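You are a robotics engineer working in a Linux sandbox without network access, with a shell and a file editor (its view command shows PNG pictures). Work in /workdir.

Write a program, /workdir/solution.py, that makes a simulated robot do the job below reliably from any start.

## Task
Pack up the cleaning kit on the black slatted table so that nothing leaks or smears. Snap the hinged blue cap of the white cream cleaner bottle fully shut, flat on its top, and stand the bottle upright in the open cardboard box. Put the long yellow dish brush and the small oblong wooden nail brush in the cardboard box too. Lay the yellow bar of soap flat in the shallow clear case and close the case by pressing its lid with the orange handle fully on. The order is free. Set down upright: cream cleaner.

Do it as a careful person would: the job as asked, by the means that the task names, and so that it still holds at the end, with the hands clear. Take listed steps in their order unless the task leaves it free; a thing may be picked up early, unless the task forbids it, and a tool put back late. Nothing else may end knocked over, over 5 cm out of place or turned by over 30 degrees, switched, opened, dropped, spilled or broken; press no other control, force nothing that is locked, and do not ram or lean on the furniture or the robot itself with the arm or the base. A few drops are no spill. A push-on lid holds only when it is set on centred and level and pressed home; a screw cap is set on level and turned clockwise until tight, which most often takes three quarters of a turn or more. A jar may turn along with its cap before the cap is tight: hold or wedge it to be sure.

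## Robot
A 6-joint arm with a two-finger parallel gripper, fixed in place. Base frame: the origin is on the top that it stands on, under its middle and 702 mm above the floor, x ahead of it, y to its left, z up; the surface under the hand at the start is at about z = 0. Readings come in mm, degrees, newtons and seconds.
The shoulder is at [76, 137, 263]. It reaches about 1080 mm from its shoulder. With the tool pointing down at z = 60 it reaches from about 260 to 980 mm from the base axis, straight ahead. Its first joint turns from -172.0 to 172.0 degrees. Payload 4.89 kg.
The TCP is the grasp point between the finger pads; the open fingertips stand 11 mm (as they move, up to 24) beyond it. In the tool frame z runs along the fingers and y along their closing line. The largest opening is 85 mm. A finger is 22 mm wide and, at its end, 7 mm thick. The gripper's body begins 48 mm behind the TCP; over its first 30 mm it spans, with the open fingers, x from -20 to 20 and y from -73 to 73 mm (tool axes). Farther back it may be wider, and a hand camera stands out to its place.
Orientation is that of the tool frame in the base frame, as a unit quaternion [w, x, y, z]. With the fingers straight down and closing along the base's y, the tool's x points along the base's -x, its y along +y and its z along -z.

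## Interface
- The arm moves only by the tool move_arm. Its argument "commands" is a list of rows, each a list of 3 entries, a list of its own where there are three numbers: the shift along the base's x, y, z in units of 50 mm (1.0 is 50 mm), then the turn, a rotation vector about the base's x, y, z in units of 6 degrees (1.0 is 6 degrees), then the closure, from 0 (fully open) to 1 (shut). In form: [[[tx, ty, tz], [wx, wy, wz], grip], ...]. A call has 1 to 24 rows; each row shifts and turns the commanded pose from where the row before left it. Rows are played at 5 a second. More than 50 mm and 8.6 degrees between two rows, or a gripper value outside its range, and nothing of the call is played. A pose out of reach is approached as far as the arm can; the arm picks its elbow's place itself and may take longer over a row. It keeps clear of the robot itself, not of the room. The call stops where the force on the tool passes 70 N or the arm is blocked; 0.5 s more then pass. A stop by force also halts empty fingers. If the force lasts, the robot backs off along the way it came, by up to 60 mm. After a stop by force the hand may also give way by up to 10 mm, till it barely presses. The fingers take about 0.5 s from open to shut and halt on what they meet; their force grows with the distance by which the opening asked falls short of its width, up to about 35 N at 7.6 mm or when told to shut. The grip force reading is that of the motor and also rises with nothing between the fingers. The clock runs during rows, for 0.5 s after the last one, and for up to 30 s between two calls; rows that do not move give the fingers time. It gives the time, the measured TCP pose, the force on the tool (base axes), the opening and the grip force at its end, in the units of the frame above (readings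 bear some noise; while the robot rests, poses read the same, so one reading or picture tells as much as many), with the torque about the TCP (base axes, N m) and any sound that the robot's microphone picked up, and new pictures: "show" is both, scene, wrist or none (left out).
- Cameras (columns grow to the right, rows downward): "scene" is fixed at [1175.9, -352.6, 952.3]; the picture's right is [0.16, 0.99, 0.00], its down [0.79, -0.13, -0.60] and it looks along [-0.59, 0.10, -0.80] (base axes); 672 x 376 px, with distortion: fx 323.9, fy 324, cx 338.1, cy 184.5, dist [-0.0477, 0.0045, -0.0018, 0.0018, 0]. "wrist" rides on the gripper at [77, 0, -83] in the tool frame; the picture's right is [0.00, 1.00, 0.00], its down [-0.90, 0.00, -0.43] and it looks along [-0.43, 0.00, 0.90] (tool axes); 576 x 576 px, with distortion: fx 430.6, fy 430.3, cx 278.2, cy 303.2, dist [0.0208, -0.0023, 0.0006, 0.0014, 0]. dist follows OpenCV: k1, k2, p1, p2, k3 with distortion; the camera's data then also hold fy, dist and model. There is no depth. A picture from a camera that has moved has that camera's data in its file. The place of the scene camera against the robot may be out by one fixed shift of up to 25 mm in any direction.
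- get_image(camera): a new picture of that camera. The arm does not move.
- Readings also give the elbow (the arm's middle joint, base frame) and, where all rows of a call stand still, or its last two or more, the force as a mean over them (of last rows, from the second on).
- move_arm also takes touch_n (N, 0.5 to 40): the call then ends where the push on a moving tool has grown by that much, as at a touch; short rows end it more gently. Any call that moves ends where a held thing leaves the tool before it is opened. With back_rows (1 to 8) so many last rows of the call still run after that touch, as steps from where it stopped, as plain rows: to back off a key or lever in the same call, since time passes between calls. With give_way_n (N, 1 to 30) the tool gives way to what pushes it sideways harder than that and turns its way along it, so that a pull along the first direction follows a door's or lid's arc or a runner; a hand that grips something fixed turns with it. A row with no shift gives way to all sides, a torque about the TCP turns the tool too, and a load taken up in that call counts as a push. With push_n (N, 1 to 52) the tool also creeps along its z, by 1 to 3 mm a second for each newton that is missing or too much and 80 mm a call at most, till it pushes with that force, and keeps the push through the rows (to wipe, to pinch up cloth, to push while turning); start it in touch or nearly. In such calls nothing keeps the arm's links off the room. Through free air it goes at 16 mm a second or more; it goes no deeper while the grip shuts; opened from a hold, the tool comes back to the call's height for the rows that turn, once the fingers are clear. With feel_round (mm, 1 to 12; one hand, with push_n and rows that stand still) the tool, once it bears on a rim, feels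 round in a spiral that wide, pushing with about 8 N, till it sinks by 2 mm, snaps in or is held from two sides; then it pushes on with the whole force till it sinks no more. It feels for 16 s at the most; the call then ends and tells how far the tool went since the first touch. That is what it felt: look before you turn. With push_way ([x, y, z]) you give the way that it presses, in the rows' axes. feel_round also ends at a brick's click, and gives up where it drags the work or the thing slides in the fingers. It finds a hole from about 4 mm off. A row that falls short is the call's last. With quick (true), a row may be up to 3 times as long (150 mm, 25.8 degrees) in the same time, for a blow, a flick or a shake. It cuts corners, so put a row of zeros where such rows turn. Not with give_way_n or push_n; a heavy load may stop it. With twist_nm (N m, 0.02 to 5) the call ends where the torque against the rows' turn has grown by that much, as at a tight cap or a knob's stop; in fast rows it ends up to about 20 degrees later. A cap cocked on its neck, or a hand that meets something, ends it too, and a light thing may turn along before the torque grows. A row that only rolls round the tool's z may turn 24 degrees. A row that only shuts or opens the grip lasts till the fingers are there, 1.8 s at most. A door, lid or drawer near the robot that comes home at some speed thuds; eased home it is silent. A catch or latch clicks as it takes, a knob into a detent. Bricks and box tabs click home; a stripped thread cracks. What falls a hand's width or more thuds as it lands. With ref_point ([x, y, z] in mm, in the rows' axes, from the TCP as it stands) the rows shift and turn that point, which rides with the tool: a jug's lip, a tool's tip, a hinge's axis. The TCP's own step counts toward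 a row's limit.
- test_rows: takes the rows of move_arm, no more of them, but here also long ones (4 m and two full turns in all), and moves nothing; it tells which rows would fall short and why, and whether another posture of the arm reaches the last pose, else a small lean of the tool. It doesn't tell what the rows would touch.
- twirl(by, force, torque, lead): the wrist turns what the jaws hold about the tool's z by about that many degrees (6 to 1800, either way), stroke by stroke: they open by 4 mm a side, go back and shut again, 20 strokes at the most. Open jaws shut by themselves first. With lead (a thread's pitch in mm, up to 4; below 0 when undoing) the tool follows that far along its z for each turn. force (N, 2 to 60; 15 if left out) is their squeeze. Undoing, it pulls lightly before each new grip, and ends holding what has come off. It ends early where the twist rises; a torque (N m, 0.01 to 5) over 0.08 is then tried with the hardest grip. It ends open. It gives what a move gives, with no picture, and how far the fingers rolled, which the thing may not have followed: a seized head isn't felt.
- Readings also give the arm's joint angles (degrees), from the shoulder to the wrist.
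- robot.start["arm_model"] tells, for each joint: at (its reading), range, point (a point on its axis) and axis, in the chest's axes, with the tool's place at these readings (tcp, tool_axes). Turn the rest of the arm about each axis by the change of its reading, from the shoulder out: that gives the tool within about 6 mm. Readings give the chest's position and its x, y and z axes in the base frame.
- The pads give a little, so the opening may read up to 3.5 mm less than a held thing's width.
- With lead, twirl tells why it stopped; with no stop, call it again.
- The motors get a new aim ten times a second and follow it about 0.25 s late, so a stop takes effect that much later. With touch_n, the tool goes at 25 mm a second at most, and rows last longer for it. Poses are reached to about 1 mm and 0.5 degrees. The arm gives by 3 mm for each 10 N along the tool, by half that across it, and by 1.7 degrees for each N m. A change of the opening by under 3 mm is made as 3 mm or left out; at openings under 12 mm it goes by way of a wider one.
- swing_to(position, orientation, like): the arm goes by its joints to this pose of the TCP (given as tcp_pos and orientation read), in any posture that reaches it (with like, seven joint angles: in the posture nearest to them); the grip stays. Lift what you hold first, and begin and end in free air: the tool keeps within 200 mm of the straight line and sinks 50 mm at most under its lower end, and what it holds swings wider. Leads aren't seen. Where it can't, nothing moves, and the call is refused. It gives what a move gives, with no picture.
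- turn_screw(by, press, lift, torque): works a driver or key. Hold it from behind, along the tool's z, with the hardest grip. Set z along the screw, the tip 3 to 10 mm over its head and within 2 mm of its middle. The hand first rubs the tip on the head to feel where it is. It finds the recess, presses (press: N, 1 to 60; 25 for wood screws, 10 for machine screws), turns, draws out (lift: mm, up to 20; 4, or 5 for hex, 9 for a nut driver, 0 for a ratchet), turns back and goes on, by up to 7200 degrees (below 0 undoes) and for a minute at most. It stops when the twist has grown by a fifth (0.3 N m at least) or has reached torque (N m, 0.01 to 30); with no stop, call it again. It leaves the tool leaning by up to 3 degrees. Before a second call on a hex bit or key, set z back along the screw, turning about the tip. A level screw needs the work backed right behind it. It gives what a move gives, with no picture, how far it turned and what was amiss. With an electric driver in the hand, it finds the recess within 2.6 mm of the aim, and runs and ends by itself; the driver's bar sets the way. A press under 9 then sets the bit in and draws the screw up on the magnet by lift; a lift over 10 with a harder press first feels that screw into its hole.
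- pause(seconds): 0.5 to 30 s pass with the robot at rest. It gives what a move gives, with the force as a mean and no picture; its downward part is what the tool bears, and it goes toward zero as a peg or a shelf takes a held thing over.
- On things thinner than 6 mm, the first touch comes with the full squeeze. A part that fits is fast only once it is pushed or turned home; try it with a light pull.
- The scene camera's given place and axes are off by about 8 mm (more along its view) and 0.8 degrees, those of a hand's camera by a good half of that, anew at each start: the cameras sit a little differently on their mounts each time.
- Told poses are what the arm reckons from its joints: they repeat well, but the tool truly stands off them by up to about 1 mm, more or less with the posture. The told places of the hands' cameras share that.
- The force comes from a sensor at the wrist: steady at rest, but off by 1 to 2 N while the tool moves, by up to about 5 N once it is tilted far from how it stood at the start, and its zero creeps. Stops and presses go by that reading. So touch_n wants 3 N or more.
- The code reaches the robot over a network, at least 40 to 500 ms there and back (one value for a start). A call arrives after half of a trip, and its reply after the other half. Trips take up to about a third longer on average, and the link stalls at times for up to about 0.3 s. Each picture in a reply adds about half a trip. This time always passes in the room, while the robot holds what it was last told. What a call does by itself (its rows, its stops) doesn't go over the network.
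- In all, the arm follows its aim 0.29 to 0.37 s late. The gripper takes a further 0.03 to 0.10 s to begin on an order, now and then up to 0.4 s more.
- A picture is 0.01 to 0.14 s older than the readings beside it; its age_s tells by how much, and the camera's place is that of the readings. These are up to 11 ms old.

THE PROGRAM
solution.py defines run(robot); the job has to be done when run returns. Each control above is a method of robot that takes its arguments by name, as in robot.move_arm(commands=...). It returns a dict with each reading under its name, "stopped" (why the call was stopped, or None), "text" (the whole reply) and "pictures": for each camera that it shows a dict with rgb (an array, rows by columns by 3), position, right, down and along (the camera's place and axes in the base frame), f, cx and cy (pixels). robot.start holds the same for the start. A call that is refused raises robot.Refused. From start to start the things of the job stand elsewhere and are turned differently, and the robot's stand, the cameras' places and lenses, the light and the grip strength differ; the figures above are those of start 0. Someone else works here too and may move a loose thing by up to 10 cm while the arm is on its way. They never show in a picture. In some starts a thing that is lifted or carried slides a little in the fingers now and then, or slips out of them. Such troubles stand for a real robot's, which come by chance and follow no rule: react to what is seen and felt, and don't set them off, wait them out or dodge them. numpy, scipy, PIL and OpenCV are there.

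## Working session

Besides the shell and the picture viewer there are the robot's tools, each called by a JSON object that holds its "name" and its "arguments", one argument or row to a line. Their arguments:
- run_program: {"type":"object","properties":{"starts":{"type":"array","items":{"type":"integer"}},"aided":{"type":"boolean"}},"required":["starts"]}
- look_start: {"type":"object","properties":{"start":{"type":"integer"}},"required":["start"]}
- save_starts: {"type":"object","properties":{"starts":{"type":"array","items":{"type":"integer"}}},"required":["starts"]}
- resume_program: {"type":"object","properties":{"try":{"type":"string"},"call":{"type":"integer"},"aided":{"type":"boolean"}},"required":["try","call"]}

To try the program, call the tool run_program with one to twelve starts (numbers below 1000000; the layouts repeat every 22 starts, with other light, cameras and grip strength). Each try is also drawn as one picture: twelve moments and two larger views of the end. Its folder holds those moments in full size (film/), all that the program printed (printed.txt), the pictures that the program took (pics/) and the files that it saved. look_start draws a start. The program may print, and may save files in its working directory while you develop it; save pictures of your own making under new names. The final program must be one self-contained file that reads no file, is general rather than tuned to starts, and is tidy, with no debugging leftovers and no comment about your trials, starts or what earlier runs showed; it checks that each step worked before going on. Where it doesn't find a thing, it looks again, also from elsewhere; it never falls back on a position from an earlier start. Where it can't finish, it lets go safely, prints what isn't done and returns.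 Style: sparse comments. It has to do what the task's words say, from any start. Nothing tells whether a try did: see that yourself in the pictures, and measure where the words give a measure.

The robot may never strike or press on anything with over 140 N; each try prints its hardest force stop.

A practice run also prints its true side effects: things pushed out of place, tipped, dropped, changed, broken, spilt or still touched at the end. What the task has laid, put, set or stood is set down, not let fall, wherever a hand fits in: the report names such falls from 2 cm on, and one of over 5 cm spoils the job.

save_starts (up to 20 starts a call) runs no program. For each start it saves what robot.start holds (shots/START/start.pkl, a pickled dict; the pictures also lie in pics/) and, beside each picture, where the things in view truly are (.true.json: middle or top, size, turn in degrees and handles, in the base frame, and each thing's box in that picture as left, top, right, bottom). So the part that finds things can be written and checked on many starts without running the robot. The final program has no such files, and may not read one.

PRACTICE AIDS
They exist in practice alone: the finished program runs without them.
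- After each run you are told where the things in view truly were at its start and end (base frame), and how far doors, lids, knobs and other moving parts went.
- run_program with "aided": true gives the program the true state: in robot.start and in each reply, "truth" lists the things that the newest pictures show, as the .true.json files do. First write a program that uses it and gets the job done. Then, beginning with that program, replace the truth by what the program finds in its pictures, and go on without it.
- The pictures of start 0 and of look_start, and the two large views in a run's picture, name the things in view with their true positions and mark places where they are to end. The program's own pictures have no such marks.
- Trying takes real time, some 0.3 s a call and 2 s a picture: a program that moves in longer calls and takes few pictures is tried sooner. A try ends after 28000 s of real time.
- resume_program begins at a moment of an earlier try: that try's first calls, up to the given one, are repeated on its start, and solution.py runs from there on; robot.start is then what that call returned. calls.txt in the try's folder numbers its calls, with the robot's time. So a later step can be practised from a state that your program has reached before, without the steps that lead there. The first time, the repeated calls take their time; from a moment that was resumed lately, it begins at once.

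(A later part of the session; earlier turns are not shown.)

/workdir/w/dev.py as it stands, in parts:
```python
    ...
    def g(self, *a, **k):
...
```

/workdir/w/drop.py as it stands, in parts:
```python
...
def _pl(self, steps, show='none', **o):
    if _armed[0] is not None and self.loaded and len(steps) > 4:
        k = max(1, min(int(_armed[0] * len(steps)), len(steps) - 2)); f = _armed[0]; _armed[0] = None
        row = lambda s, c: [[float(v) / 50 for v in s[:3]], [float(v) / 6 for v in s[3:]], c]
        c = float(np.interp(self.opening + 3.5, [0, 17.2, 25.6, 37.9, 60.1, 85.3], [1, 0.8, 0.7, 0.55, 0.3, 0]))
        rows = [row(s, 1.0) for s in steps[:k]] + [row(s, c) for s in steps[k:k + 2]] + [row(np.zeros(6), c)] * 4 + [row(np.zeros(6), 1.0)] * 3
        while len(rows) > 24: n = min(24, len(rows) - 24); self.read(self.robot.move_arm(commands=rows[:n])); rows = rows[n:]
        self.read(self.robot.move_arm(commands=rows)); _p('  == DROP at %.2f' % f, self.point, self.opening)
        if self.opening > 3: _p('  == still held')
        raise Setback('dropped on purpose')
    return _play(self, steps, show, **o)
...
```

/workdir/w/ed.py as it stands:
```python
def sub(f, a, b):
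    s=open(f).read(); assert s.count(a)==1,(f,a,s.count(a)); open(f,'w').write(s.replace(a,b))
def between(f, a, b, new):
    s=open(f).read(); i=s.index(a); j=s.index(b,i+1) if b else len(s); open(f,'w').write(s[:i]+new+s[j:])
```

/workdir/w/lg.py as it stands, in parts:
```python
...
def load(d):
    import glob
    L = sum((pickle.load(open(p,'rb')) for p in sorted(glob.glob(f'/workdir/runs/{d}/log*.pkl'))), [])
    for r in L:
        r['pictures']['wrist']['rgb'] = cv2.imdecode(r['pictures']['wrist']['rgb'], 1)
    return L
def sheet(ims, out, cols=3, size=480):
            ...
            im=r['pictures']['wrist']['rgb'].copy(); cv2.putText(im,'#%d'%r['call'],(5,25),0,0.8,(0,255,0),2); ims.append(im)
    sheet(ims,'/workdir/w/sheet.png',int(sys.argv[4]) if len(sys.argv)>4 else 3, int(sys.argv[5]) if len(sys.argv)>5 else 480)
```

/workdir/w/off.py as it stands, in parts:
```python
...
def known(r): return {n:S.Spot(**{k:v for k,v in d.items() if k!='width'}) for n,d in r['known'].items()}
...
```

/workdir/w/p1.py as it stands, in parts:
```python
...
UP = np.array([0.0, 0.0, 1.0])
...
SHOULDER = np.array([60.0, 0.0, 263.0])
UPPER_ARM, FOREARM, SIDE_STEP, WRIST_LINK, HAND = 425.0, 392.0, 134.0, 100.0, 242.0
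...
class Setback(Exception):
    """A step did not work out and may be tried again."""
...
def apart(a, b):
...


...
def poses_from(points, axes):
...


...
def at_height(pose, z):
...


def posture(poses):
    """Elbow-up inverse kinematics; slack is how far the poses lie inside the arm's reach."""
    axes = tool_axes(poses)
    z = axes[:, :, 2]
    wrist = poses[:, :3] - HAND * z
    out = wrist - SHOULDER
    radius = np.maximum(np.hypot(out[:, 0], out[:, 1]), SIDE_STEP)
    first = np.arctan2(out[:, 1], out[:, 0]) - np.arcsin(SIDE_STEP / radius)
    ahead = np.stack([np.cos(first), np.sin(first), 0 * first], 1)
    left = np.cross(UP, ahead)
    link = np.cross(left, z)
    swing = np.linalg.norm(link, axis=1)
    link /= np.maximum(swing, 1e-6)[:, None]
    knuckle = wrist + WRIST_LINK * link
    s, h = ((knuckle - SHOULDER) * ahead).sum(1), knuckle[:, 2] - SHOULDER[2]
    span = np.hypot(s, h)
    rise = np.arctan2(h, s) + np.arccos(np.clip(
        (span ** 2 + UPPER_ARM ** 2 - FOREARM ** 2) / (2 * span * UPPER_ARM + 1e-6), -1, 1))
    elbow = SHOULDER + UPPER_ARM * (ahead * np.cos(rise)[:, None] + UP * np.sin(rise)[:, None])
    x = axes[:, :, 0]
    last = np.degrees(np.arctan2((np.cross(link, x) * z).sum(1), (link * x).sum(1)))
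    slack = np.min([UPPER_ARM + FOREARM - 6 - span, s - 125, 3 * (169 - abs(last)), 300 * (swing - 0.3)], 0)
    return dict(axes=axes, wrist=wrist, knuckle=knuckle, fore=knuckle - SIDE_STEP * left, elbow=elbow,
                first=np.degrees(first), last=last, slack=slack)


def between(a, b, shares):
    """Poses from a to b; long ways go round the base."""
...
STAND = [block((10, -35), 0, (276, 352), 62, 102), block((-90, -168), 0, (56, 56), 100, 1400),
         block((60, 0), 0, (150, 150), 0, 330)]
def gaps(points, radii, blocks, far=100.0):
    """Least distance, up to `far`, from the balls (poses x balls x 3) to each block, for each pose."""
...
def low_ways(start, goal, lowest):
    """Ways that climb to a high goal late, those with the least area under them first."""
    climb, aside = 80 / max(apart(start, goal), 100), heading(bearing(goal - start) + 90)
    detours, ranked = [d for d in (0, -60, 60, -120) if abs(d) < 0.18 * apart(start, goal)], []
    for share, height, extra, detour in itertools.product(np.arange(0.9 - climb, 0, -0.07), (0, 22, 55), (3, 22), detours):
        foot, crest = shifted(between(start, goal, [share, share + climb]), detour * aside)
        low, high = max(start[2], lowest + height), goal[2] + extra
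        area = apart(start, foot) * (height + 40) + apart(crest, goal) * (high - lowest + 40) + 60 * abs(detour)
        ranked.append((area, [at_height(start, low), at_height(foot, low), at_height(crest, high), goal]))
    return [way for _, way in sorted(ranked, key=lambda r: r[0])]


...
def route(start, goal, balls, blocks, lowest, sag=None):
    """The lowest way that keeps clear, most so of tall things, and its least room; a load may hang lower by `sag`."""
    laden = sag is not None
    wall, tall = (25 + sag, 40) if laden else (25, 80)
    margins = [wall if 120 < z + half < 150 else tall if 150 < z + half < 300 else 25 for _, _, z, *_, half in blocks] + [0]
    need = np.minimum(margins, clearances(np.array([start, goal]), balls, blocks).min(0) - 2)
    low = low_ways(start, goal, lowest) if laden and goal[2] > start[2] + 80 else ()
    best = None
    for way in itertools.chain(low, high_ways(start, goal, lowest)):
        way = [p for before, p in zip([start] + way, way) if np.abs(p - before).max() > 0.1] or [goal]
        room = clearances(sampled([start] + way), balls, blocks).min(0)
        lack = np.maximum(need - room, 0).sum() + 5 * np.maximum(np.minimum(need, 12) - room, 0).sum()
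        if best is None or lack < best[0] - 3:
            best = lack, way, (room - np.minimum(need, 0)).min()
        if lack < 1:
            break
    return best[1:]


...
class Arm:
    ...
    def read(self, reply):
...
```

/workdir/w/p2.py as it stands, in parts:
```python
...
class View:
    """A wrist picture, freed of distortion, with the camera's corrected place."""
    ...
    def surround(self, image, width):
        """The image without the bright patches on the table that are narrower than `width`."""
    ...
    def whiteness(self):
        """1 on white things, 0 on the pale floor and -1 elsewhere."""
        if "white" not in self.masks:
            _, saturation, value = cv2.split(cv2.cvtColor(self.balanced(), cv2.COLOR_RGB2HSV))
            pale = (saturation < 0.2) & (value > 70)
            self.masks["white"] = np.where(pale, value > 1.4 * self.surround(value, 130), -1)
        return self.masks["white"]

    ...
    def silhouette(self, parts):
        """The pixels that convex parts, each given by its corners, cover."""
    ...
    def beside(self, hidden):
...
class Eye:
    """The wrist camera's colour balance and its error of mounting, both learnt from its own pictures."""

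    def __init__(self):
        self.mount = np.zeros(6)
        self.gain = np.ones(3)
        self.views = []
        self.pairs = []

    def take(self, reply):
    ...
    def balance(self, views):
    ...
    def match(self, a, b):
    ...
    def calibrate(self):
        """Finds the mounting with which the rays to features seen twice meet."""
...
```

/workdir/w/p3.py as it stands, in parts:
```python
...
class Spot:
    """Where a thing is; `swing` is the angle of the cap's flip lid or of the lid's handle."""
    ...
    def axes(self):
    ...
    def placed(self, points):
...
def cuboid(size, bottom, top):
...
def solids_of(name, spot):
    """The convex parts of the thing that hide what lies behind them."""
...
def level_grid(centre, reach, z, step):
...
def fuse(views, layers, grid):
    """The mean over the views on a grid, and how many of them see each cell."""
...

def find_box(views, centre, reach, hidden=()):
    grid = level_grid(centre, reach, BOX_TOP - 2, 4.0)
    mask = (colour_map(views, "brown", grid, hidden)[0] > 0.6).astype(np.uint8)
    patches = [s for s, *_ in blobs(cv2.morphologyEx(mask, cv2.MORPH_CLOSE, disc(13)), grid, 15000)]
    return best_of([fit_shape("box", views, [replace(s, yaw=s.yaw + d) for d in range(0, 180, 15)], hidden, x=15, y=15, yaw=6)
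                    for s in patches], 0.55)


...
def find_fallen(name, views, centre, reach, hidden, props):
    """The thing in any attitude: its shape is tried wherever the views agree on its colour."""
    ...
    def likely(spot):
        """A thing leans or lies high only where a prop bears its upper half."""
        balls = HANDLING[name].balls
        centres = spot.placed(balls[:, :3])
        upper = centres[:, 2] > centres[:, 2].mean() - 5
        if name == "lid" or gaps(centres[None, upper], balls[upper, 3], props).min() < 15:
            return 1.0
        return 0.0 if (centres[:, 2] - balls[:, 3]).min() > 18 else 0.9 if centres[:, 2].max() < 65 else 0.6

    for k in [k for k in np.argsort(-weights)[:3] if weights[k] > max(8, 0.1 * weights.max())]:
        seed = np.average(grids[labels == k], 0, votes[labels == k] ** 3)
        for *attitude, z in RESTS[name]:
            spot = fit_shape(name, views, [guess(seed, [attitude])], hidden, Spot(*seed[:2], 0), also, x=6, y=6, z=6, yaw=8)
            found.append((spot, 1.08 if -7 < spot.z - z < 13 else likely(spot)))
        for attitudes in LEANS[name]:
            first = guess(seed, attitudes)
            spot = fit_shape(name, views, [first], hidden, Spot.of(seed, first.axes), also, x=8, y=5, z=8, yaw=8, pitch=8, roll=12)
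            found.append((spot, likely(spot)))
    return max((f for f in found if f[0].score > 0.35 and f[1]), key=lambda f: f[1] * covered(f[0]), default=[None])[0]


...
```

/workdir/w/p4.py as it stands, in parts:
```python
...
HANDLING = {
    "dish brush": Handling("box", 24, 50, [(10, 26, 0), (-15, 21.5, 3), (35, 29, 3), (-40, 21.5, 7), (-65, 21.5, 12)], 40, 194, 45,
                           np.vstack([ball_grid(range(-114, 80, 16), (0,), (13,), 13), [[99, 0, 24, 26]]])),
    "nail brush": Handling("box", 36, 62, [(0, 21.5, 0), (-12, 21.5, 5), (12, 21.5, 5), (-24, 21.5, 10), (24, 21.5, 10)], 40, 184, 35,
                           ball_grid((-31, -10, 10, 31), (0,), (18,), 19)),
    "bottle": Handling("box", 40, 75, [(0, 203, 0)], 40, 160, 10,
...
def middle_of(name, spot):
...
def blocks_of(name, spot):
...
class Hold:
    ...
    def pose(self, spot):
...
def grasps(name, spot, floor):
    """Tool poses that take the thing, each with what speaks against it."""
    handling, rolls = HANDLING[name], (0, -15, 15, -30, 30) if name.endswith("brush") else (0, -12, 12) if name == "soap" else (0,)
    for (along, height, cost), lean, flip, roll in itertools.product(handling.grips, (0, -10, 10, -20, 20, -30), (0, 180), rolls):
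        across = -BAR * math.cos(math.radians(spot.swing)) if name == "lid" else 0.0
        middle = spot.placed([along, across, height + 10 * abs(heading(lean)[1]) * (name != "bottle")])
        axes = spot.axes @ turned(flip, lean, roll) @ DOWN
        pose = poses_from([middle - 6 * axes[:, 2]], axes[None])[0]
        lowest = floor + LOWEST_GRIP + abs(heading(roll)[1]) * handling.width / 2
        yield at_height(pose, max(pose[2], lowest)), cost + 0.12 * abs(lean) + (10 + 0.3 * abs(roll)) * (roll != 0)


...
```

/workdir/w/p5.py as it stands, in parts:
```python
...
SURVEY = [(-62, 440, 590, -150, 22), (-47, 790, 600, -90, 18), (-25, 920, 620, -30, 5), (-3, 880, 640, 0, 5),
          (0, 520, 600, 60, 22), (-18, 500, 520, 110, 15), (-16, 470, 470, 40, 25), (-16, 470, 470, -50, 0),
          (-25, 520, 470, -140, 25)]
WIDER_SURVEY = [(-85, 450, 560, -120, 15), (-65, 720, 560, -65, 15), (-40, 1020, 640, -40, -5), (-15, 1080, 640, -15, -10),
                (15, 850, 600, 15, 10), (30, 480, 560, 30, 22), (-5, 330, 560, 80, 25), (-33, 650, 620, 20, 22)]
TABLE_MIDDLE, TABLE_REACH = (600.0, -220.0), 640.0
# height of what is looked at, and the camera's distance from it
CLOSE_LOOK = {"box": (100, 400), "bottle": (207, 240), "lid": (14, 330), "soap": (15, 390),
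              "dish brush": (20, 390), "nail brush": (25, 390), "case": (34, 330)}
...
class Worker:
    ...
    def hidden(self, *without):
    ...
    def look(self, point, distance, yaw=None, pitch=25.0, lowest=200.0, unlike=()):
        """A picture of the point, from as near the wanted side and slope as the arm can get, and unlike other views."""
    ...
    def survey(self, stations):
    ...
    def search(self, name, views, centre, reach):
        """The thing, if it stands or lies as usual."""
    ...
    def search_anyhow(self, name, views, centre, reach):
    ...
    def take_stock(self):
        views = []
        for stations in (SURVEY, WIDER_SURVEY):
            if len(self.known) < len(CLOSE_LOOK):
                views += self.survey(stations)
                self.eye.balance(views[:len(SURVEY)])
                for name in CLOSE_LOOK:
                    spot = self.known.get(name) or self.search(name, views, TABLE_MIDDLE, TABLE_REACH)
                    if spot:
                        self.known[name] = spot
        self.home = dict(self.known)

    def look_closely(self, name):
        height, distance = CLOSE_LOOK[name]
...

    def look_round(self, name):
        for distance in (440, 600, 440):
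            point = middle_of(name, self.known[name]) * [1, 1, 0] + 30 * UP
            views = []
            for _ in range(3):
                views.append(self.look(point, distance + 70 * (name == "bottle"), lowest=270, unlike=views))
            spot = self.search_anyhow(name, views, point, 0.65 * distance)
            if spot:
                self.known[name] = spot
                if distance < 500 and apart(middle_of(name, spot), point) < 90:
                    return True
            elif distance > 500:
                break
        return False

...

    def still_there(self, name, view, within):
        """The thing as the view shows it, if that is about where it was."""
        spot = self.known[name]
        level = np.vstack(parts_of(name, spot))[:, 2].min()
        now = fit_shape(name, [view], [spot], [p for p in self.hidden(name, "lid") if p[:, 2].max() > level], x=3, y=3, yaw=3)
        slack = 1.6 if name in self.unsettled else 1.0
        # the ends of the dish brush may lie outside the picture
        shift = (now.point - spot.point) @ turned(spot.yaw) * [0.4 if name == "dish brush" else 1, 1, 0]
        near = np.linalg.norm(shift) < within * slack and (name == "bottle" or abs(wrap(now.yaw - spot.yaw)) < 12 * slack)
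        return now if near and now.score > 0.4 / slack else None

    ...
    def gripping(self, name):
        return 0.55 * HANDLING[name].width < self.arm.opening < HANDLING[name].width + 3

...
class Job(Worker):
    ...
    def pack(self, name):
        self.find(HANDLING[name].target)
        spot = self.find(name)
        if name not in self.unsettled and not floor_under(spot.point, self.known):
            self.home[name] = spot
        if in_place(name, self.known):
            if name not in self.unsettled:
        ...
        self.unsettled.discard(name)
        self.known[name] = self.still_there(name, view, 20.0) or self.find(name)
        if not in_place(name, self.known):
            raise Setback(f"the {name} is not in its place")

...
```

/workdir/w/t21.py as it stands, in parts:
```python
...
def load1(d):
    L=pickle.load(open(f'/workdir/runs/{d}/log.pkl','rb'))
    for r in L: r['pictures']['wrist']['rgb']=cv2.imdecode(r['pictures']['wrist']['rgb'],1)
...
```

```bash
cd /workdir/runs && for f in 0{1,2}*/dev.txt; do python - "$f" <<'E'
import sys,re
L=open(sys.argv[1]).read().split('\n'); g=None
for i,l in enumerate(L):
    m=re.match(r'#(\d+) t\d+ grasp (.*) open .* pose \[(.*?)\]',l)
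    if m: g=(int(m[1]),m[2],list(map(float,m[3].split())))
    m=re.search(r'#(\d+) .*stopped in row (\d+): the held thing left.*\[([-\d. ]+)\] open',l)
    if m and g and not any('DROP' in x for x in L[i:i+3]):
        p=list(map(float,m[3].split())); print(sys.argv[1][:12],g[1],'call +%d row %s'%(int(m[1])-g[0],m[2]),'dxy %.0f dz %.0f'%(((p[0]-g[2][0])**2+(p[1]-g[2][1])**2)**.5,p[2]-g[2][2]))
E
done; sed -n 12,22p 027_start53/dev.txt | cut -c1-200; sed -n 38,44p 027_start53/calls.txt | cut -c1-250
```

```text
021_start10/ lid call +1 row 5 dxy 0 dz 40
021_start10/ lid call +1 row 5 dxy 1 dz 38
021_start15/ nail brush call +1 row 3 dxy 1 dz 20
021_start15/ nail brush call +1 row 3 dxy 1 dz 21
022_start16/ dish brush call +1 row 5 dxy 1 dz 40
022_start16/ lid call +9 row 22 dxy 1 dz 146
022_start16/ lid call +1 row 5 dxy 0 dz 40
022_start20/ lid call +3 row 5 dxy 55 dz 82
023_start27/ nail brush call +2 row 18 dxy 158 dz 187
023_start28/ dish brush call +2 row 9 dxy 0 dz 199
023_start28/ dish brush call +1 row 5 dxy 0 dz 40
023_start30/ dish brush call +1 row 5 dxy 1 dz 39
024_start30/ bottle call +1 row 5 dxy 1 dz 39
025_start42/ bottle call +2 row 15 dxy 200 dz 170
025_start45/ dish brush call +2 row 7 dxy 1 dz 196
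025_start45/ bottle call +1 row 5 dxy 0 dz 40
025_start53/ dish brush call +2 row 18 dxy 206 dz 188
025_start53/ bottle call +2 row 7 dxy 0 dz 161
025_start53/ soap call +2 row 4 dxy 35 dz 70
026_start30/ bottle call +2 row 9 dxy 107 dz 60
026_start53/ lid call +2 row 5 dxy 1 dz 79
026_start61/ lid call +1 row 5 dxy 0 dz 38
026_start62/ nail brush call +2 row 10 dxy 187 dz 62
027_start39/ dish brush call +1 row 5 dxy 1 dz 40
027_start45/ dish brush call +1 row 5 dxy 0 dz 40
027_start53/ lid call +1 row 5 dxy 0 dz 40
027_start53/ lid call +1 row 5 dxy 1 dz 40
#37 t101 still_there nail brush True d=[ 1.  -0.7] dyaw 0.0 s0.99 err[-0.5 -1.   0. ]
#39 t105 grasp nail brush open 35.6 pose [ 450.1 -377.    27.6  -39.9    0.2   -0.2] local [ 0.2 -1.2 27.6]
      moved clear case [679.0, -332.0, 17.0] -> [687.0, -387.0, 17.0] -43.0 -51.0 t 0 tcp [ 621.4 -349.2   88.9]
  == DROP at 0.31 [ 621.4 -349.2   88.9] 0.0
  !! #41 bring [] dropped on purpose
  !! #41 pack ['nail brush'] dropped on purpose
#48 t124 search box (805.4 -154.5 0.0 y135.1 p-0 r-0 sw0 s0.97) err[-0.6  4.5  0. ] 
#51 t133 search_anyhow nail brush (519.5 -440.9 29.3 y151.0 p-0 r180 sw0 s0.65) err[-2.5 -2.9 -4.7] T[522.0, -438.0, 17.0] y150.0 t180
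#54 t144 search_anyhow nail brush (520.3 -438.6 32.7 y150.0 p-0 r180 sw0 s0.74) err[-1.7 -0.6 -1.3] T[522.0, -438.0, 17.0] y150.0 t180
#57 t153 search_anyhow nail brush (520.8 -438.9 35.4 y150.5 p-0 r180 sw0 s0.77) err[-1.2 -0.9  1.4] T[522.0, -438.0, 17.0] y150.0 t180
#59 t160 still_there nail brush True d=[-0.4  1.3] dyaw -0.3 s0.87 err[-1.2 -0.9  1.4]
38 103.1 s move_arm
39 104.6 s move_arm
40 106.3 s move_arm
41 110.6 s move_arm
42 111.9 s move_arm
43 113.2 s move_arm
44 114.6 s move_arm
```

```bash
cd /workdir/w && python - <<'E'
from lg import *
import pickle
def ld(d):
    L=pickle.load(open(f'/workdir/runs/{d}/log.pkl','rb'))
    return L
ims=[]
for d,a,b in (('027_start33',78,96),('027_start39',49,53)):
    for r in ld(d):
        if a<=r['call']<=b:
            im=cv2.imdecode(r['pictures']['wrist']['rgb'],1); cv2.putText(im,d[-2:]+' #%d'%r['call'],(5,25),0,0.8,(0,255,0),2); ims.append(im)
sheet(ims,'sheet.png',5,384)
E
sed -n 26,34p ../runs/027_start33/dev.txt | cut -c1-170
```

```text
#73 t221 target_moved no
#73 t221 bring [ 964.6 -181.7   41.  -173.2    0.    29.8] held err[-1.1 10.7  7.7] T[989.0, -193.0, 199.0] y-173.0 t154
#76 t231 lower 12.8
      moved nail brush [990.0, -193.0, 29.0] -> [989.0, -197.0, 23.0] -174.0 -176.0 t 180 tcp [ 964.8 -182.3   53.8]
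#82 t241 still_there nail brush False d=[-31.7  31.3] dyaw -49.5 s0.53 err[-0.5 13.9  0. ]
#84 t246 search nail brush None  T[989.0, -197.0, 23.0] y-176.0 t180
#88 t259 search_anyhow nail brush (1061.2 -265.4 5.7 y167.7 p18 r65 sw0 s0.48) err[ 73.3 -52.8 -10.6] T[989.0, -197.0, 23.0] y-176.0 t180
#92 t274 search_anyhow nail brush (1112.6 -239.9 -8.5 y9.8 p77 r133 sw0 s0.42) err[114.6 -57.  -34.1] T[989.0, -197.0, 23.0] y-176.0 t180
#96 t294 search_anyhow nail brush (997.0 -215.1 25.0 y-177.3 p-3 r115 sw0 s0.64) err[ 6.9 -2.7 -5.2] T[989.0, -197.0, 23.0] y-176.0 t180
```

View /workdir/w/sheet.png

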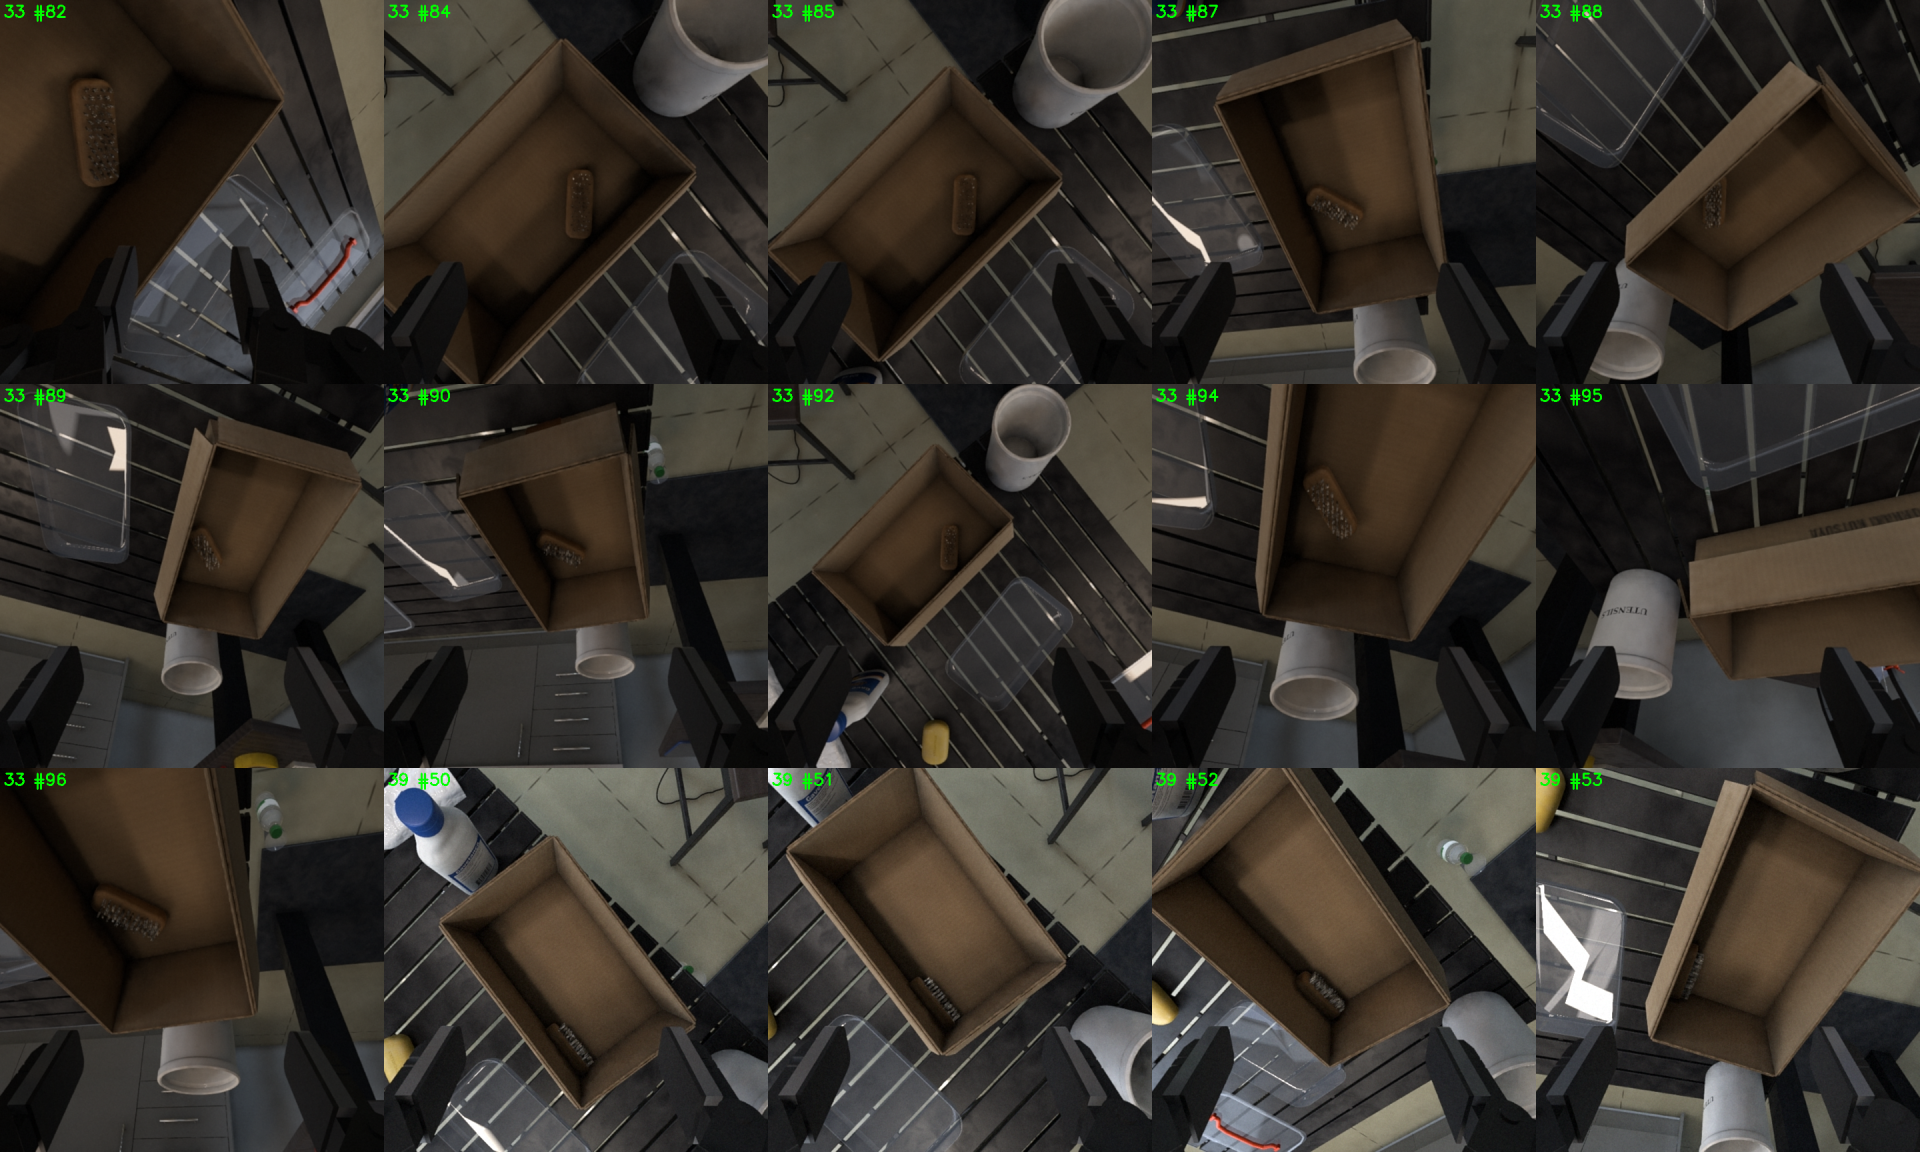

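```bash
cd /workdir/w && cat > t24.py <<'E'
exec(open('t21.py').read().split("if __name__")[0])
import glob
def selfroom(p):
    a=posture(np.atleast_2d(p)); left=(a['knuckle']-a['fore'])/SIDE_STEP
    A=SHOULDER+137*left; B=a['elbow']+137*left
    out=[]
    for q in (a['knuckle'],a['wrist'],(a['wrist']+np.atleast_2d(p)[:,:3])/2,np.atleast_2d(p)[:,:3]):
        t=np.clip(((q-A)*(B-A)).sum(1)/UPPER_ARM**2,0,1); out.append(np.linalg.norm(q-A-t[:,None]*(B-A),axis=1)[0])
    return np.array(out),a['slack'][0],apart(a['wrist'][0],SHOULDER)
def poses(d):
    for f in sorted(glob.glob(f'/workdir/runs/{d}/log*.pkl')):
        for r in pickle.load(open(f,'rb')):
            w,x,y,z=r['orientation']; yield r['call'],poses_from([r['tcp_pos']],Rotation.from_quat([x,y,z,w]).as_matrix()[None])[0]
for c,p in poses('027_start33'):
    s=selfroom(p)
    if s[0].min()<260 or s[2]<260: print(c,p.round(),s[0].round(),round(s[1]),round(s[2]))
m=[]
for d in glob.glob('/workdir/runs/026_start[2356]*'):
    S=[selfroom(p) for c,p in poses(d.split('/')[-1])]
    print(d[-7:],np.min([s[0] for s in S],0).round(),round(min(s[2] for s in S)))
E
python t24.py; sed -n 136,144p ../runs/027_start33/dev.txt | cut -c1-200
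```

```text
120 [287. 167. 362. -50.  25.   0.] [331. 396. 309. 229.] 54 305
127 [ 282.  165.  209. -104.   75.  -27.] [222. 252. 171. 156.] 99 286
304 [279. 161. 363. -62.  25.   0.] [321. 381. 291. 212.] 19 275
318 [331.  68. 334. 118.  -5.  -0.] [305. 384. 310. 248.] 27 285
333 [281. 165. 362. -62.  25.   0.] [320. 382. 294. 215.] 23 278
339 [292. 166. 216.  71. -67.  26.] [212. 240. 165. 161.] 47 272
364 [287. 170. 363. -49.  25.   0.] [332. 398. 312. 233.] 58 308
371 [ 279.  166.  210. -104.   74.  -28.] [225. 255. 173. 155.] 101 288
377 [ 273.  164.   50. -122.   80.  -31.] [166. 252. 220. 251.] 37 225
388 [ 274.  163.  148. -122.   80.  -32.] [153. 199. 143. 176.] 39 226
390 [ 353.   52.  161. -127.   71.  -30.] [240. 294. 224. 205.] 134 323
394 [278. 161. 362. -67.  25.  -0.] [317. 376. 287. 209.] 9 266
401 [ 280.  161.  210. -101.   75.  -26.] [230. 260. 176. 152.] 108 293
407 [ 273.  165.   62. -124.   81.  -32.] [161. 243. 210. 241.] 34 219
start61 [197. 294. 312. 292.] 311
start57 [257. 350. 344. 293.] 313
start55 [265. 345. 343. 293.] 312
start56 [254. 347. 343. 292.] 312
start28 [232. 325. 327. 294.] 313
start58 [240. 334. 344. 293.] 296
start62 [173. 272. 263. 278.] 311
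start60 [269. 361. 345. 294.] 315
start30 [231. 325. 317. 263.] 297
start59 [150. 247. 262. 290.] 284
start53 [239. 332. 344. 294.] 313
#407 t1158 still_there nail brush True d=[ 0.2 -0.4] dyaw -3.3 s0.45 err[-709.2  377.9  -32.2]
  !! #409 grasp ['nail brush'] the grip is 0 mm wide
  !! #409 pick ['nail brush'] the grip is 0 mm wide
  !! #409 pack ['nail brush'] the grip is 0 mm wide
      #416 [] stopped in row 3: the force on the tool passed its limit at  [275.4 165.8 168.8] open 84.5
  !! #416 pack ['bottle'] stopped in row 3: the force on the tool passed its limit at 81 N (the readings are from after the stop); the commanded pose is now the measured one
      #424 [] stopped in row 4: the force on the tool passed its limit at  [285.6 159.5 189.2] open 84.8
      #425 [] stopped in row 1: the arm was blocked (arm near the robot's  [286.2 159.5 187.2] open 84.5
  !! #425 pack ['bottle'] stopped in row 1: the arm was blocked (arm near the robot's body); the commanded pose is now the measured one
```

```bash
cd /workdir/w && python - <<'E'
from ed import *
sub('p1.py',"""    elbow = SHOULDER + UPPER_ARM * (ahead * np.cos(rise)[:, None] + UP * np.sin(rise)[:, None])
""","""    upper = ahead * np.cos(rise)[:, None] + UP * np.sin(rise)[:, None]
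    palm = poses[:, :3] - 100 * z - SHOULDER - SIDE_STEP * left
    fold = np.linalg.norm(palm - upper * np.clip((palm * upper).sum(1), 0, UPPER_ARM)[:, None], axis=1)
""")
sub('p1.py',"""s - 125, 3 * (169 - abs(last)), 300 * (swing - 0.3)], 0)
    return dict(axes=axes, wrist=wrist, knuckle=knuckle, fore=knuckle - SIDE_STEP * left, elbow=elbow,""",
"""s - 125, fold - 210, 3 * (169 - abs(last)), 300 * (swing - 0.3)], 0)
    return dict(axes=axes, wrist=wrist, knuckle=knuckle, fore=knuckle - SIDE_STEP * left, elbow=SHOULDER + UPPER_ARM * upper,""")
sub('p1.py',"(0, 22, 55), (3, 22), detours","(0, 40, 60), (3, 22), detours")
sub('p1.py',"""    wall, tall = (25 + sag, 40) if laden else (25, 80)
    margins = [wall if 120 < z + half < 150 else tall if 150 < z + half < 300 else 25 for _, _, z, *_, half in blocks] + [0]
""","""    flat, wall, tall = (42, 25 + sag, 40) if laden else (25, 25, 80)
    tops = np.array([z + half for _, _, z, *_, half in blocks])
    margins = np.append(np.select([tops < 60, tops < 120, tops < 150, tops < 300], [flat, 25, wall, tall], 25), 0)
""")
between('p3.py','        """A thing leans or lies high only','    for k in [k for k in np.argsort(-weights)','''        """A thing leans or lies high only where a prop bears its upper half."""
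        balls = HANDLING[name].balls
        centres = spot.placed(balls[:, :3])
        upper, underside = centres[:, 2] > centres[:, 2].mean() - 5, (centres[:, 2] - balls[:, 3]).min()
        if name == "lid" or underside > -18 and gaps(centres[None, upper], balls[upper, 3], props).min() < 15:
            return 1.0
        return 0.0 if abs(underside) > 18 else 0.9 if centres[:, 2].max() < 65 else 0.6 * (name == "bottle")

''')
sub('p3.py',"if f[0].score > 0.35 and f[1])","if f[0].score > (0.35 if name == \"bottle\" else 0.5) and f[1])")
sub('p4.py',"""        yield at_height(pose, max(pose[2], lowest)), cost + 0.12 * abs(lean) + (10 + 0.3 * abs(roll)) * (roll != 0)
""","""        if axes[2, 2] < -0.64:
            yield at_height(pose, max(pose[2], lowest)), cost + 0.12 * abs(lean) + (10 + 0.3 * abs(roll)) * (roll != 0)
""")
between('p5.py','    def look_round(self, name):','    def still_there','''    def look_round(self, name, spot):
        for distance in (440, 600, 440):
            point = middle_of(name, spot) * [1, 1, 0] + 30 * UP
            views = []
            for _ in range(3):
                views.append(self.look(point, distance + 70 * (name == "bottle"), lowest=270, unlike=views))
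            seen = self.search_anyhow(name, views, point, 0.65 * distance)
            if seen and distance < 500 and apart(middle_of(name, seen), point) < 90:
                self.known[name] = seen
                return True
            if not seen and distance > 500:
                break
            spot = seen or spot
        return False

    def find(self, name):
        """Where the thing is now: by a close look, else by looks from all round, else by a survey of the table."""
        last = self.known.get(name)
        if last:
            usual = name not in self.unsettled and last.tilt < 5
            if usual and self.look_closely(name) or self.look_round(name, last):
                return self.known[name]
        for stations in (SURVEY, WIDER_SURVEY):
            views = self.survey(stations)
            spot = self.search(name, views, TABLE_MIDDLE, TABLE_REACH) or last and self.search_anyhow(name, views, last.point, STRAY)
            if spot and self.look_round(name, spot):
                return self.known[name]
        raise Setback(f"the {name} was not found")

''')
sub('p5.py',"TABLE_MIDDLE, TABLE_REACH = (600.0, -220.0), 640.0\n","TABLE_MIDDLE, TABLE_REACH = (600.0, -220.0), 640.0\nSTRAY = 290.0       # how far a thing may have rolled\n")
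sub('p5.py',"0.55 * HANDLING[name].width <","0.45 * HANDLING[name].width <")
sub('p5.py',"""        self.known[name] = self.still_there(name, view, 20.0) or self.find(name)
""","""        # unless its back is up, the nail brush cannot be told from the cardboard
        if name != "nail brush" or abs(spot.roll) < 45:
            self.known[name] = self.still_there(name, view, 20.0) or self.find(name)
""")
E
python t_route.py | cut -c1-170; sed -n '/DROP at 0.67/,/bottle DONE/p' ../runs/027_start41/dev.txt | grep -vE "search box|still_there|!! #[0-9]+ (pack|pick|bring)" | cut -c1-190
```

```text
0 nail 0@80 76@80 155@195 326@192 r40 0.0s | dish 0@80 363@80 452@205 700@202 r46 0.1s | bott 0@180 219@180 219@166 r40 0.1s
1 nail 0@100 109@100 188@193 352@190 r30 0.1s | dish 0@80 402@80 481@205 631@202 r15 0.1s | bott 25@40 105@169 256@166 r34 0.0s
2 nail 0@80 399@80 480@193 636@190 r27 0.0s | dish 0@80 412@80 497@205 673@202 r12 0.1s | bott 0@100 8@100 88@188 260@166 r35 0.0s
3 nail 0@80 17@80 96@195 288@192 r52 0.0s | dish 0@80 375@80 460@224 623@202 r11 0.1s | bott 0@80 7@80 87@188 213@166 r35 0.0s
4 nail 0@80 147@80 227@195 415@192 r45 0.1s | dish 0@80 351@80 438@205 672@202 r46 0.1s | bott 0@100 14@100 92@169 276@166 r34 0.0s
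5 nail 0@80 63@80 141@195 306@192 r46 0.0s | dish 0@80 376@80 459@205 684@202 r46 0.1s | bott 39@40 119@169 292@166 r34 0.0s
6 nail 0@80 168@80 244@195 425@192 r46 0.1s | dish 0@80 294@80 376@205 633@202 r44 0.1s | bott 0@100 0@100 79@188 196@166 r36 0.0s
7 nail 0@80 147@80 227@193 369@190 r35 0.1s | dish 0@80 239@80 319@205 610@202 r45 0.1s | bott 0@180 245@180 245@166 r47 0.1s
8 nail 0@80 237@80 320@195 479@192 r45 0.1s | dish 0@80 443@80 533@205 729@202 r46 0.1s | bott 93@40 173@188 314@166 r36 0.0s
9 nail 0@80 172@80 253@195 422@192 r45 0.1s | dish 0@80 350@80 439@205 677@202 r47 0.1s | bott 0@160 216@166 r24 0.1s
10 nail 0@80 197@80 279@214 417@192 r57 0.1s | dish 0@80 318@80 400@205 665@202 r47 0.1s | bott 0@80 52@80 131@169 245@166 r32 0.0s
11 nail 0@80 360@80 442@195 592@192 r30 0.1s | dish 0@80 340@80 422@205 631@202 r44 0.1s | bott 0@100 4@100 84@188 205@166 r34 0.1s
12 nail 0@80 216@80 298@195 442@192 r31 0.1s | dish 0@80 337@80 420@224 630@202 r15 0.1s | bott 119@40 194@169 343@166 r34 0.1s
13 nail 0@80 495@80 580@195 711@192 r45 0.0s | dish 0@80 483@80 567@224 769@202 r46 0.1s | bott 0@180 191@180 191@166 r46 0.1s
14 nail 0@80 263@80 343@195 654@192 r45 0.1s | dish 0@80 327@80 409@205 687@202 r46 0.1s | bott 119@40 199@188 322@166 r37 0.0s
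15 nail 0@80 355@80 439@195 590@192 r45 0.0s | dish 0@80 332@80 416@205 628@202 r6 0.1s | bott 0@100 28@100 108@169 263@166 r33 0.0s
16 nail 0@80 432@80 515@195 685@192 r41 0.1s | dish 0@80 202@80 282@205 606@202 r13 0.1s | bott 73@40 153@188 253@166 r33 0.0s
17 nail 0@80 286@80 369@214 498@192 r45 0.1s | dish 0@80 264@80 349@205 607@202 r48 0.1s | bott 0@160 148@166 r27 0.0s
18 nail 0@80 352@80 436@195 589@192 r45 0.0s | dish 0@80 347@80 437@205 678@202 r25 0.1s | bott 0@180 224@180 224@166 r47 0.1s
19 nail 0@80 13@80 92@195 275@192 r45 0.0s | dish 0@80 359@80 441@205 660@202 r47 0.1s | bott 0@180 216@180 216@166 r47 0.1s
20 nail 0@80 245@80 327@195 487@192 r28 0.1s | dish 0@80 284@80 366@205 616@202 r44 0.1s | bott 53@40 132@169 282@166 r34 0.0s
21 nail 0@100 144@100 224@195 414@192 r62 0.1s | dish 0@80 414@80 499@205 676@202 r46 0.1s | bott 0@180 176@180 176@166 r44 0.1s
  == DROP at 0.67 [ 831.7 -114.1  389.6] 0.0
#348 t868 search_anyhow bottle (754.6 -68.1 43.5 y-133.7 p-0 r90 sw0 s0.62) err[-3.9  0.1  4.5] T[684.0, 3.0, 39.0] y49.0 t90 cap0.0
#351 t880 search_anyhow bottle (552.7 267.9 49.1 y15.9 p-0 r90 sw0 s0.77) err[-103.1  165.9   10.1] T[684.0, 3.0, 39.0] y49.0 t90 cap0.0
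#354 t891 search_anyhow bottle (755.2 -68.0 41.2 y-133.7 p-0 r90 sw0 s0.87) err[-3.3  0.2  2.2] T[684.0, 3.0, 39.0] y49.0 t90 cap0.0
#365 t933 search_anyhow bottle (753.8 -69.5 40.2 y-134.0 p-0 r90 sw0 s0.83) err[-4.2 -0.9  1.2] T[684.0, 3.0, 39.0] y49.0 t90 cap0.0
#368 t956 search_anyhow bottle (570.4 273.5 56.8 y1.3 p-62 r101 sw0 s0.67) err[-94.2 169.7   8.9] T[684.0, 3.0, 39.0] y49.0 t90 cap0.0
#371 t967 search_anyhow bottle (417.3 132.1 42.0 y72.3 p-0 r90 sw0 s0.85) err[-168.6   97.8    3. ] T[684.0, 3.0, 39.0] y49.0 t90 cap0.0
#374 t978 search_anyhow bottle (538.7 263.6 47.8 y19.4 p-0 r90 sw0 s0.83) err[-111.   163.4    8.8] T[684.0, 3.0, 39.0] y49.0 t90 cap0.0
  !! #382 grasp ['bottle'] the grip is 44 mm wide
#395 t1025 search_anyhow bottle (412.3 113.6 52.6 y69.2 p-56 r99 sw0 s0.85) err[-171.    86.5    5. ] T[683.0, 3.0, 39.0] y51.0 t90 cap0.0
#398 t1037 search_anyhow bottle (756.0 -65.6 41.5 y-132.0 p-0 r90 sw0 s0.86) err[-3.5  0.3  2.5] T[683.0, 3.0, 39.0] y51.0 t90 cap0.0
#401 t1048 search_anyhow bottle (695.5 250.0 14.5 y-6.7 p-68 r67 sw0 s0.62) err[-35.5 157.   -9.6] T[683.0, 3.0, 39.0] y51.0 t90 cap0.0
#411 t1088 search_anyhow bottle (756.4 -66.3 39.1 y-132.0 p-0 r90 sw0 s0.84) err[-3.1 -0.4  0.1] T[683.0, 3.0, 39.0] y51.0 t90 cap0.0
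#414 t1109 search_anyhow bottle (568.8 276.1 47.8 y12.7 p-66 r89 sw0 s0.58) err[-93.7 172.1   9.8] T[683.0, 3.0, 39.0] y51.0 t90 cap0.0
#417 t1119 search_anyhow bottle (757.0 -64.6 41.2 y-131.5 p-0 r90 sw0 s0.87) err[-3.1  0.7  2.2] T[683.0, 3.0, 39.0] y51.0 t90 cap0.0
#420 t1131 search_anyhow bottle (412.1 120.9 40.4 y-15.0 p90 r-0 sw0 s0.80) err[-171.4   91.3    1.4] T[683.0, 3.0, 39.0] y51.0 t90 cap0.0
#428 t1162 search_anyhow bottle (582.8 98.5 26.2 y43.4 p-0 r90 sw0 s0.36) err[-29.5  20.6 -12.8] T[683.0, 3.0, 39.0] y51.0 t90 cap0.0
#431 t1184 search_anyhow bottle (758.0 -63.6 41.9 y-131.0 p-0 r90 sw0 s0.85) err[-2.8  0.9  2.9] T[683.0, 3.0, 39.0] y51.0 t90 cap0.0
  !! #442 grasp ['bottle'] the grip is 43 mm wide
#455 t1238 search_anyhow nail brush (889.3 -259.2 37.1 y138.2 p-0 r180 sw0 s0.79) err[-0.7 -1.2  3.1] T[890.0, -258.0, 17.0] y138.0 t180
#468 t1267 search_anyhow nail brush (889.5 -259.0 36.7 y138.3 p-0 r180 sw0 s0.80) err[-0.5 -1.   2.7] T[890.0, -258.0, 17.0] y138.0 t180
#481 t1295 search_anyhow nail brush (888.8 -258.9 38.0 y138.2 p-0 r180 sw0 s0.80) err[-1.2 -0.9  4. ] T[890.0, -258.0, 17.0] y138.0 t180
#494 t1323 search_anyhow bottle (759.2 -66.2 45.6 y-131.0 p-0 r90 sw0 s0.58) err[-1.5 -1.6  6.6] T[683.0, 3.0, 39.0] y51.0 t90 cap0.0
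#504 t1348 grasp bottle open 42.8 pose [603.7  69.   52.1 139.1  60.1  -0.1] local [  0.1   6.5 206. ]
      moved dish brush [954.0, -169.0, 26.0] -> [961.0, -174.0, 26.0] -56.0 -55.0 t 0 tcp [660.7  19.2 170.5]
      moved dispatch carton [949.0, -157.0, 65.0] -> [956.0, -163.0, 65.0] -45.0 -43.0 t 0 tcp [660.7  19.2 170.5]
      moved dish brush [961.0, -174.0, 26.0] -> [966.0, -179.0, 26.0] -55.0 -54.0 t 0 tcp [763.5 -70.6 215.8]
      moved dispatch carton [956.0, -163.0, 65.0] -> [961.0, -168.0, 65.0] -43.0 -42.0 t 0 tcp [763.5 -70.6 215.8]
      moved dish brush [966.0, -179.0, 26.0] -> [969.0, -181.0, 26.0] -54.0 -53.0 t 0 tcp [791.2 -94.1 211.7]
      moved dispatch carton [961.0, -168.0, 65.0] -> [964.0, -170.0, 65.0] -42.0 -42.0 t 0 tcp [791.2 -94.1 211.7]
      moved dish brush [970.0, -181.0, 26.0] -> [978.0, -189.0, 26.0] -53.0 -51.0 t 0 tcp [ 820.1 -110.6  351.7]
      moved dispatch carton [965.0, -170.0, 65.0] -> [973.0, -178.0, 65.0] -41.0 -39.0 t 0 tcp [ 820.1 -110.6  351.7]
#510 t1373 target_moved no
#510 t1373 bring [ 853.8 -128.2  211.2  -44.5  -30.     0. ] held err[-13.6  10.5   3.6] T[868.0, -141.0, 264.0] y142.0 t4 cap0.3
#513 t1383 lower 4.7
      moved cream cleaner [868.0, -141.0, 110.0] -> [875.0, -143.0, 109.0] 142.0 137.0 t 1 tcp [ 852.7 -128.4  216.4]
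#521 t1398 search bottle (875.5 -142.4 6.0 y48.7 p-0 r-0 sw0 s0.94) err[-0.5 -0.4  0. ] 
#521 t1398 pack bottle DONE T[876.0, -142.0, 109.0] y137.0 t0 cap-0.0
```

```bash
cd /workdir/w && python - <<'E'
from ed import *
sub('p2.py','''        """1 on white things, 0 on the pale floor and -1 elsewhere."""''','''        """1 on white things, 0 on the pale floor and on clutter, -1 elsewhere."""''')
sub('p2.py','''            self.masks["white"] = np.where(pale, value > 1.4 * self.surround(value, 130), -1)
''','''            white = (value > 1.4 * self.surround(value, 130)) & (self.silhouette(self.eye.clutter) == 0)
            self.masks["white"] = np.where(pale, white, -1).astype(np.int8)
''')
sub('p2.py','''    """The wrist camera's colour balance and its error of mounting, both learnt from its own pictures."""''','''    """What is learnt from the pictures: the colour balance, the camera's error of mounting and the white clutter."""''')
sub('p2.py','''        self.views = []
        self.pairs = []
''','''        self.clutter = []
        self.views = []
        self.pairs = []
''')
sub('p3.py','''def find_box(views''','''def find_clutter(views, centre, reach, hidden):
    """Convex parts that cover the white things on the table."""
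    grid = level_grid(centre, reach, 15.0, 16.0)
    share, _ = fuse(views, [(v.whiteness() > 0, v.beside(hidden)) for v in views], grid)
    return [cuboid((34, 34), -15, 20) + point for point in grid[share > 0.6]]


def find_box(views''')
sub('p5.py','''        self.home = dict(self.known)
''','''        self.home = dict(self.known)
        self.eye.clutter = find_clutter(views, TABLE_MIDDLE, TABLE_REACH, self.hidden())
''')
sub('p5.py',"< HANDLING[name].width + 3","< HANDLING[name].width + 6")
sub('drop.py',"int(_armed[0] * len(steps))","int(_armed[0] * min(len(steps), 17))")
E
cat > t25.py <<'E'
for f in ('p1','p2','p3','p4','p5'): exec(open(f+'.py').read())
import pickle,glob,sys
np.set_printoptions(precision=0,suppress=True,linewidth=200)
d='027_start41'
L=sum((pickle.load(open(p,'rb')) for p in sorted(glob.glob(f'/workdir/runs/{d}/log*.pkl'))),[])
for r in L: r['pictures']['wrist']['rgb']=cv2.imdecode(r['pictures']['wrist']['rgb'],1)
eye=Eye(); V=[eye.take(r) for r in L[:9]]; eye.calibrate(); eye.balance(V)
K={n:Spot(**s) for n,s in L[9]['known'].items()}
hid=lambda K,*w:[p for n,s in K.items() if n not in w for p in solids_of(n,s)]
eye.clutter=find_clutter(V,TABLE_MIDDLE,TABLE_REACH,hid(K)); print(len(eye.clutter))
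ims=[]
for c in (348,351,354,368,371,374,395,401,414,420,428,494):
    k=[i for i,r in enumerate(L) if r['call']==c][0]; vs=[View(r,eye) for r in L[k-2:k+1]]
    K={n:Spot(**s) for n,s in L[k]['known'].items()}
    pt=middle_of('bottle',K['bottle'])*[1,1,0]+30*UP
    s=find_fallen('bottle',vs,pt,290,hid(K,'bottle','lid'),STAND+[b for n,q in K.items() if n!='bottle' for b in blocks_of(n,q)])
    print(c,s and (s.placed([0,0,103])-L[k]['T']['cream cleaner']['centre'],round(s.score,2),round(s.tilt)))
    v=vs[0]; im=v.rgb.copy(); w=v.whiteness(); im[w>0]=(0,255,0); im[(v.silhouette(eye.clutter)>0)&(w==0)]=(255,0,255); ims.append(im)
from lg import sheet; sheet(ims[:8],'sheet.png',4,400)
E
python t25.py
```

```text
546
348 (array([-8.,  4.,  7.]), np.float64(0.6), 90)
351 (array([-5., -0.,  5.]), np.float64(0.83), 90)
354 (array([-3.,  0.,  2.]), np.float64(0.87), 90)
368 (array([-3., -1.,  4.]), np.float64(0.76), 90)
371 (array([-4., -0.,  2.]), np.float64(0.87), 90)
374 (array([-2.,  1.,  0.]), np.float64(0.88), 90)
395 (array([-3.,  1.,  4.]), np.float64(0.86), 90)
401 (array([-4.,  0.,  2.]), np.float64(0.79), 90)
414 (array([-4.,  0.,  3.]), np.float64(0.76), 90)
420 (array([-2.,  0.,  2.]), np.float64(0.84), 90)
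428 None
494 (array([-2., -1.,  4.]), np.float64(0.59), 90)
```

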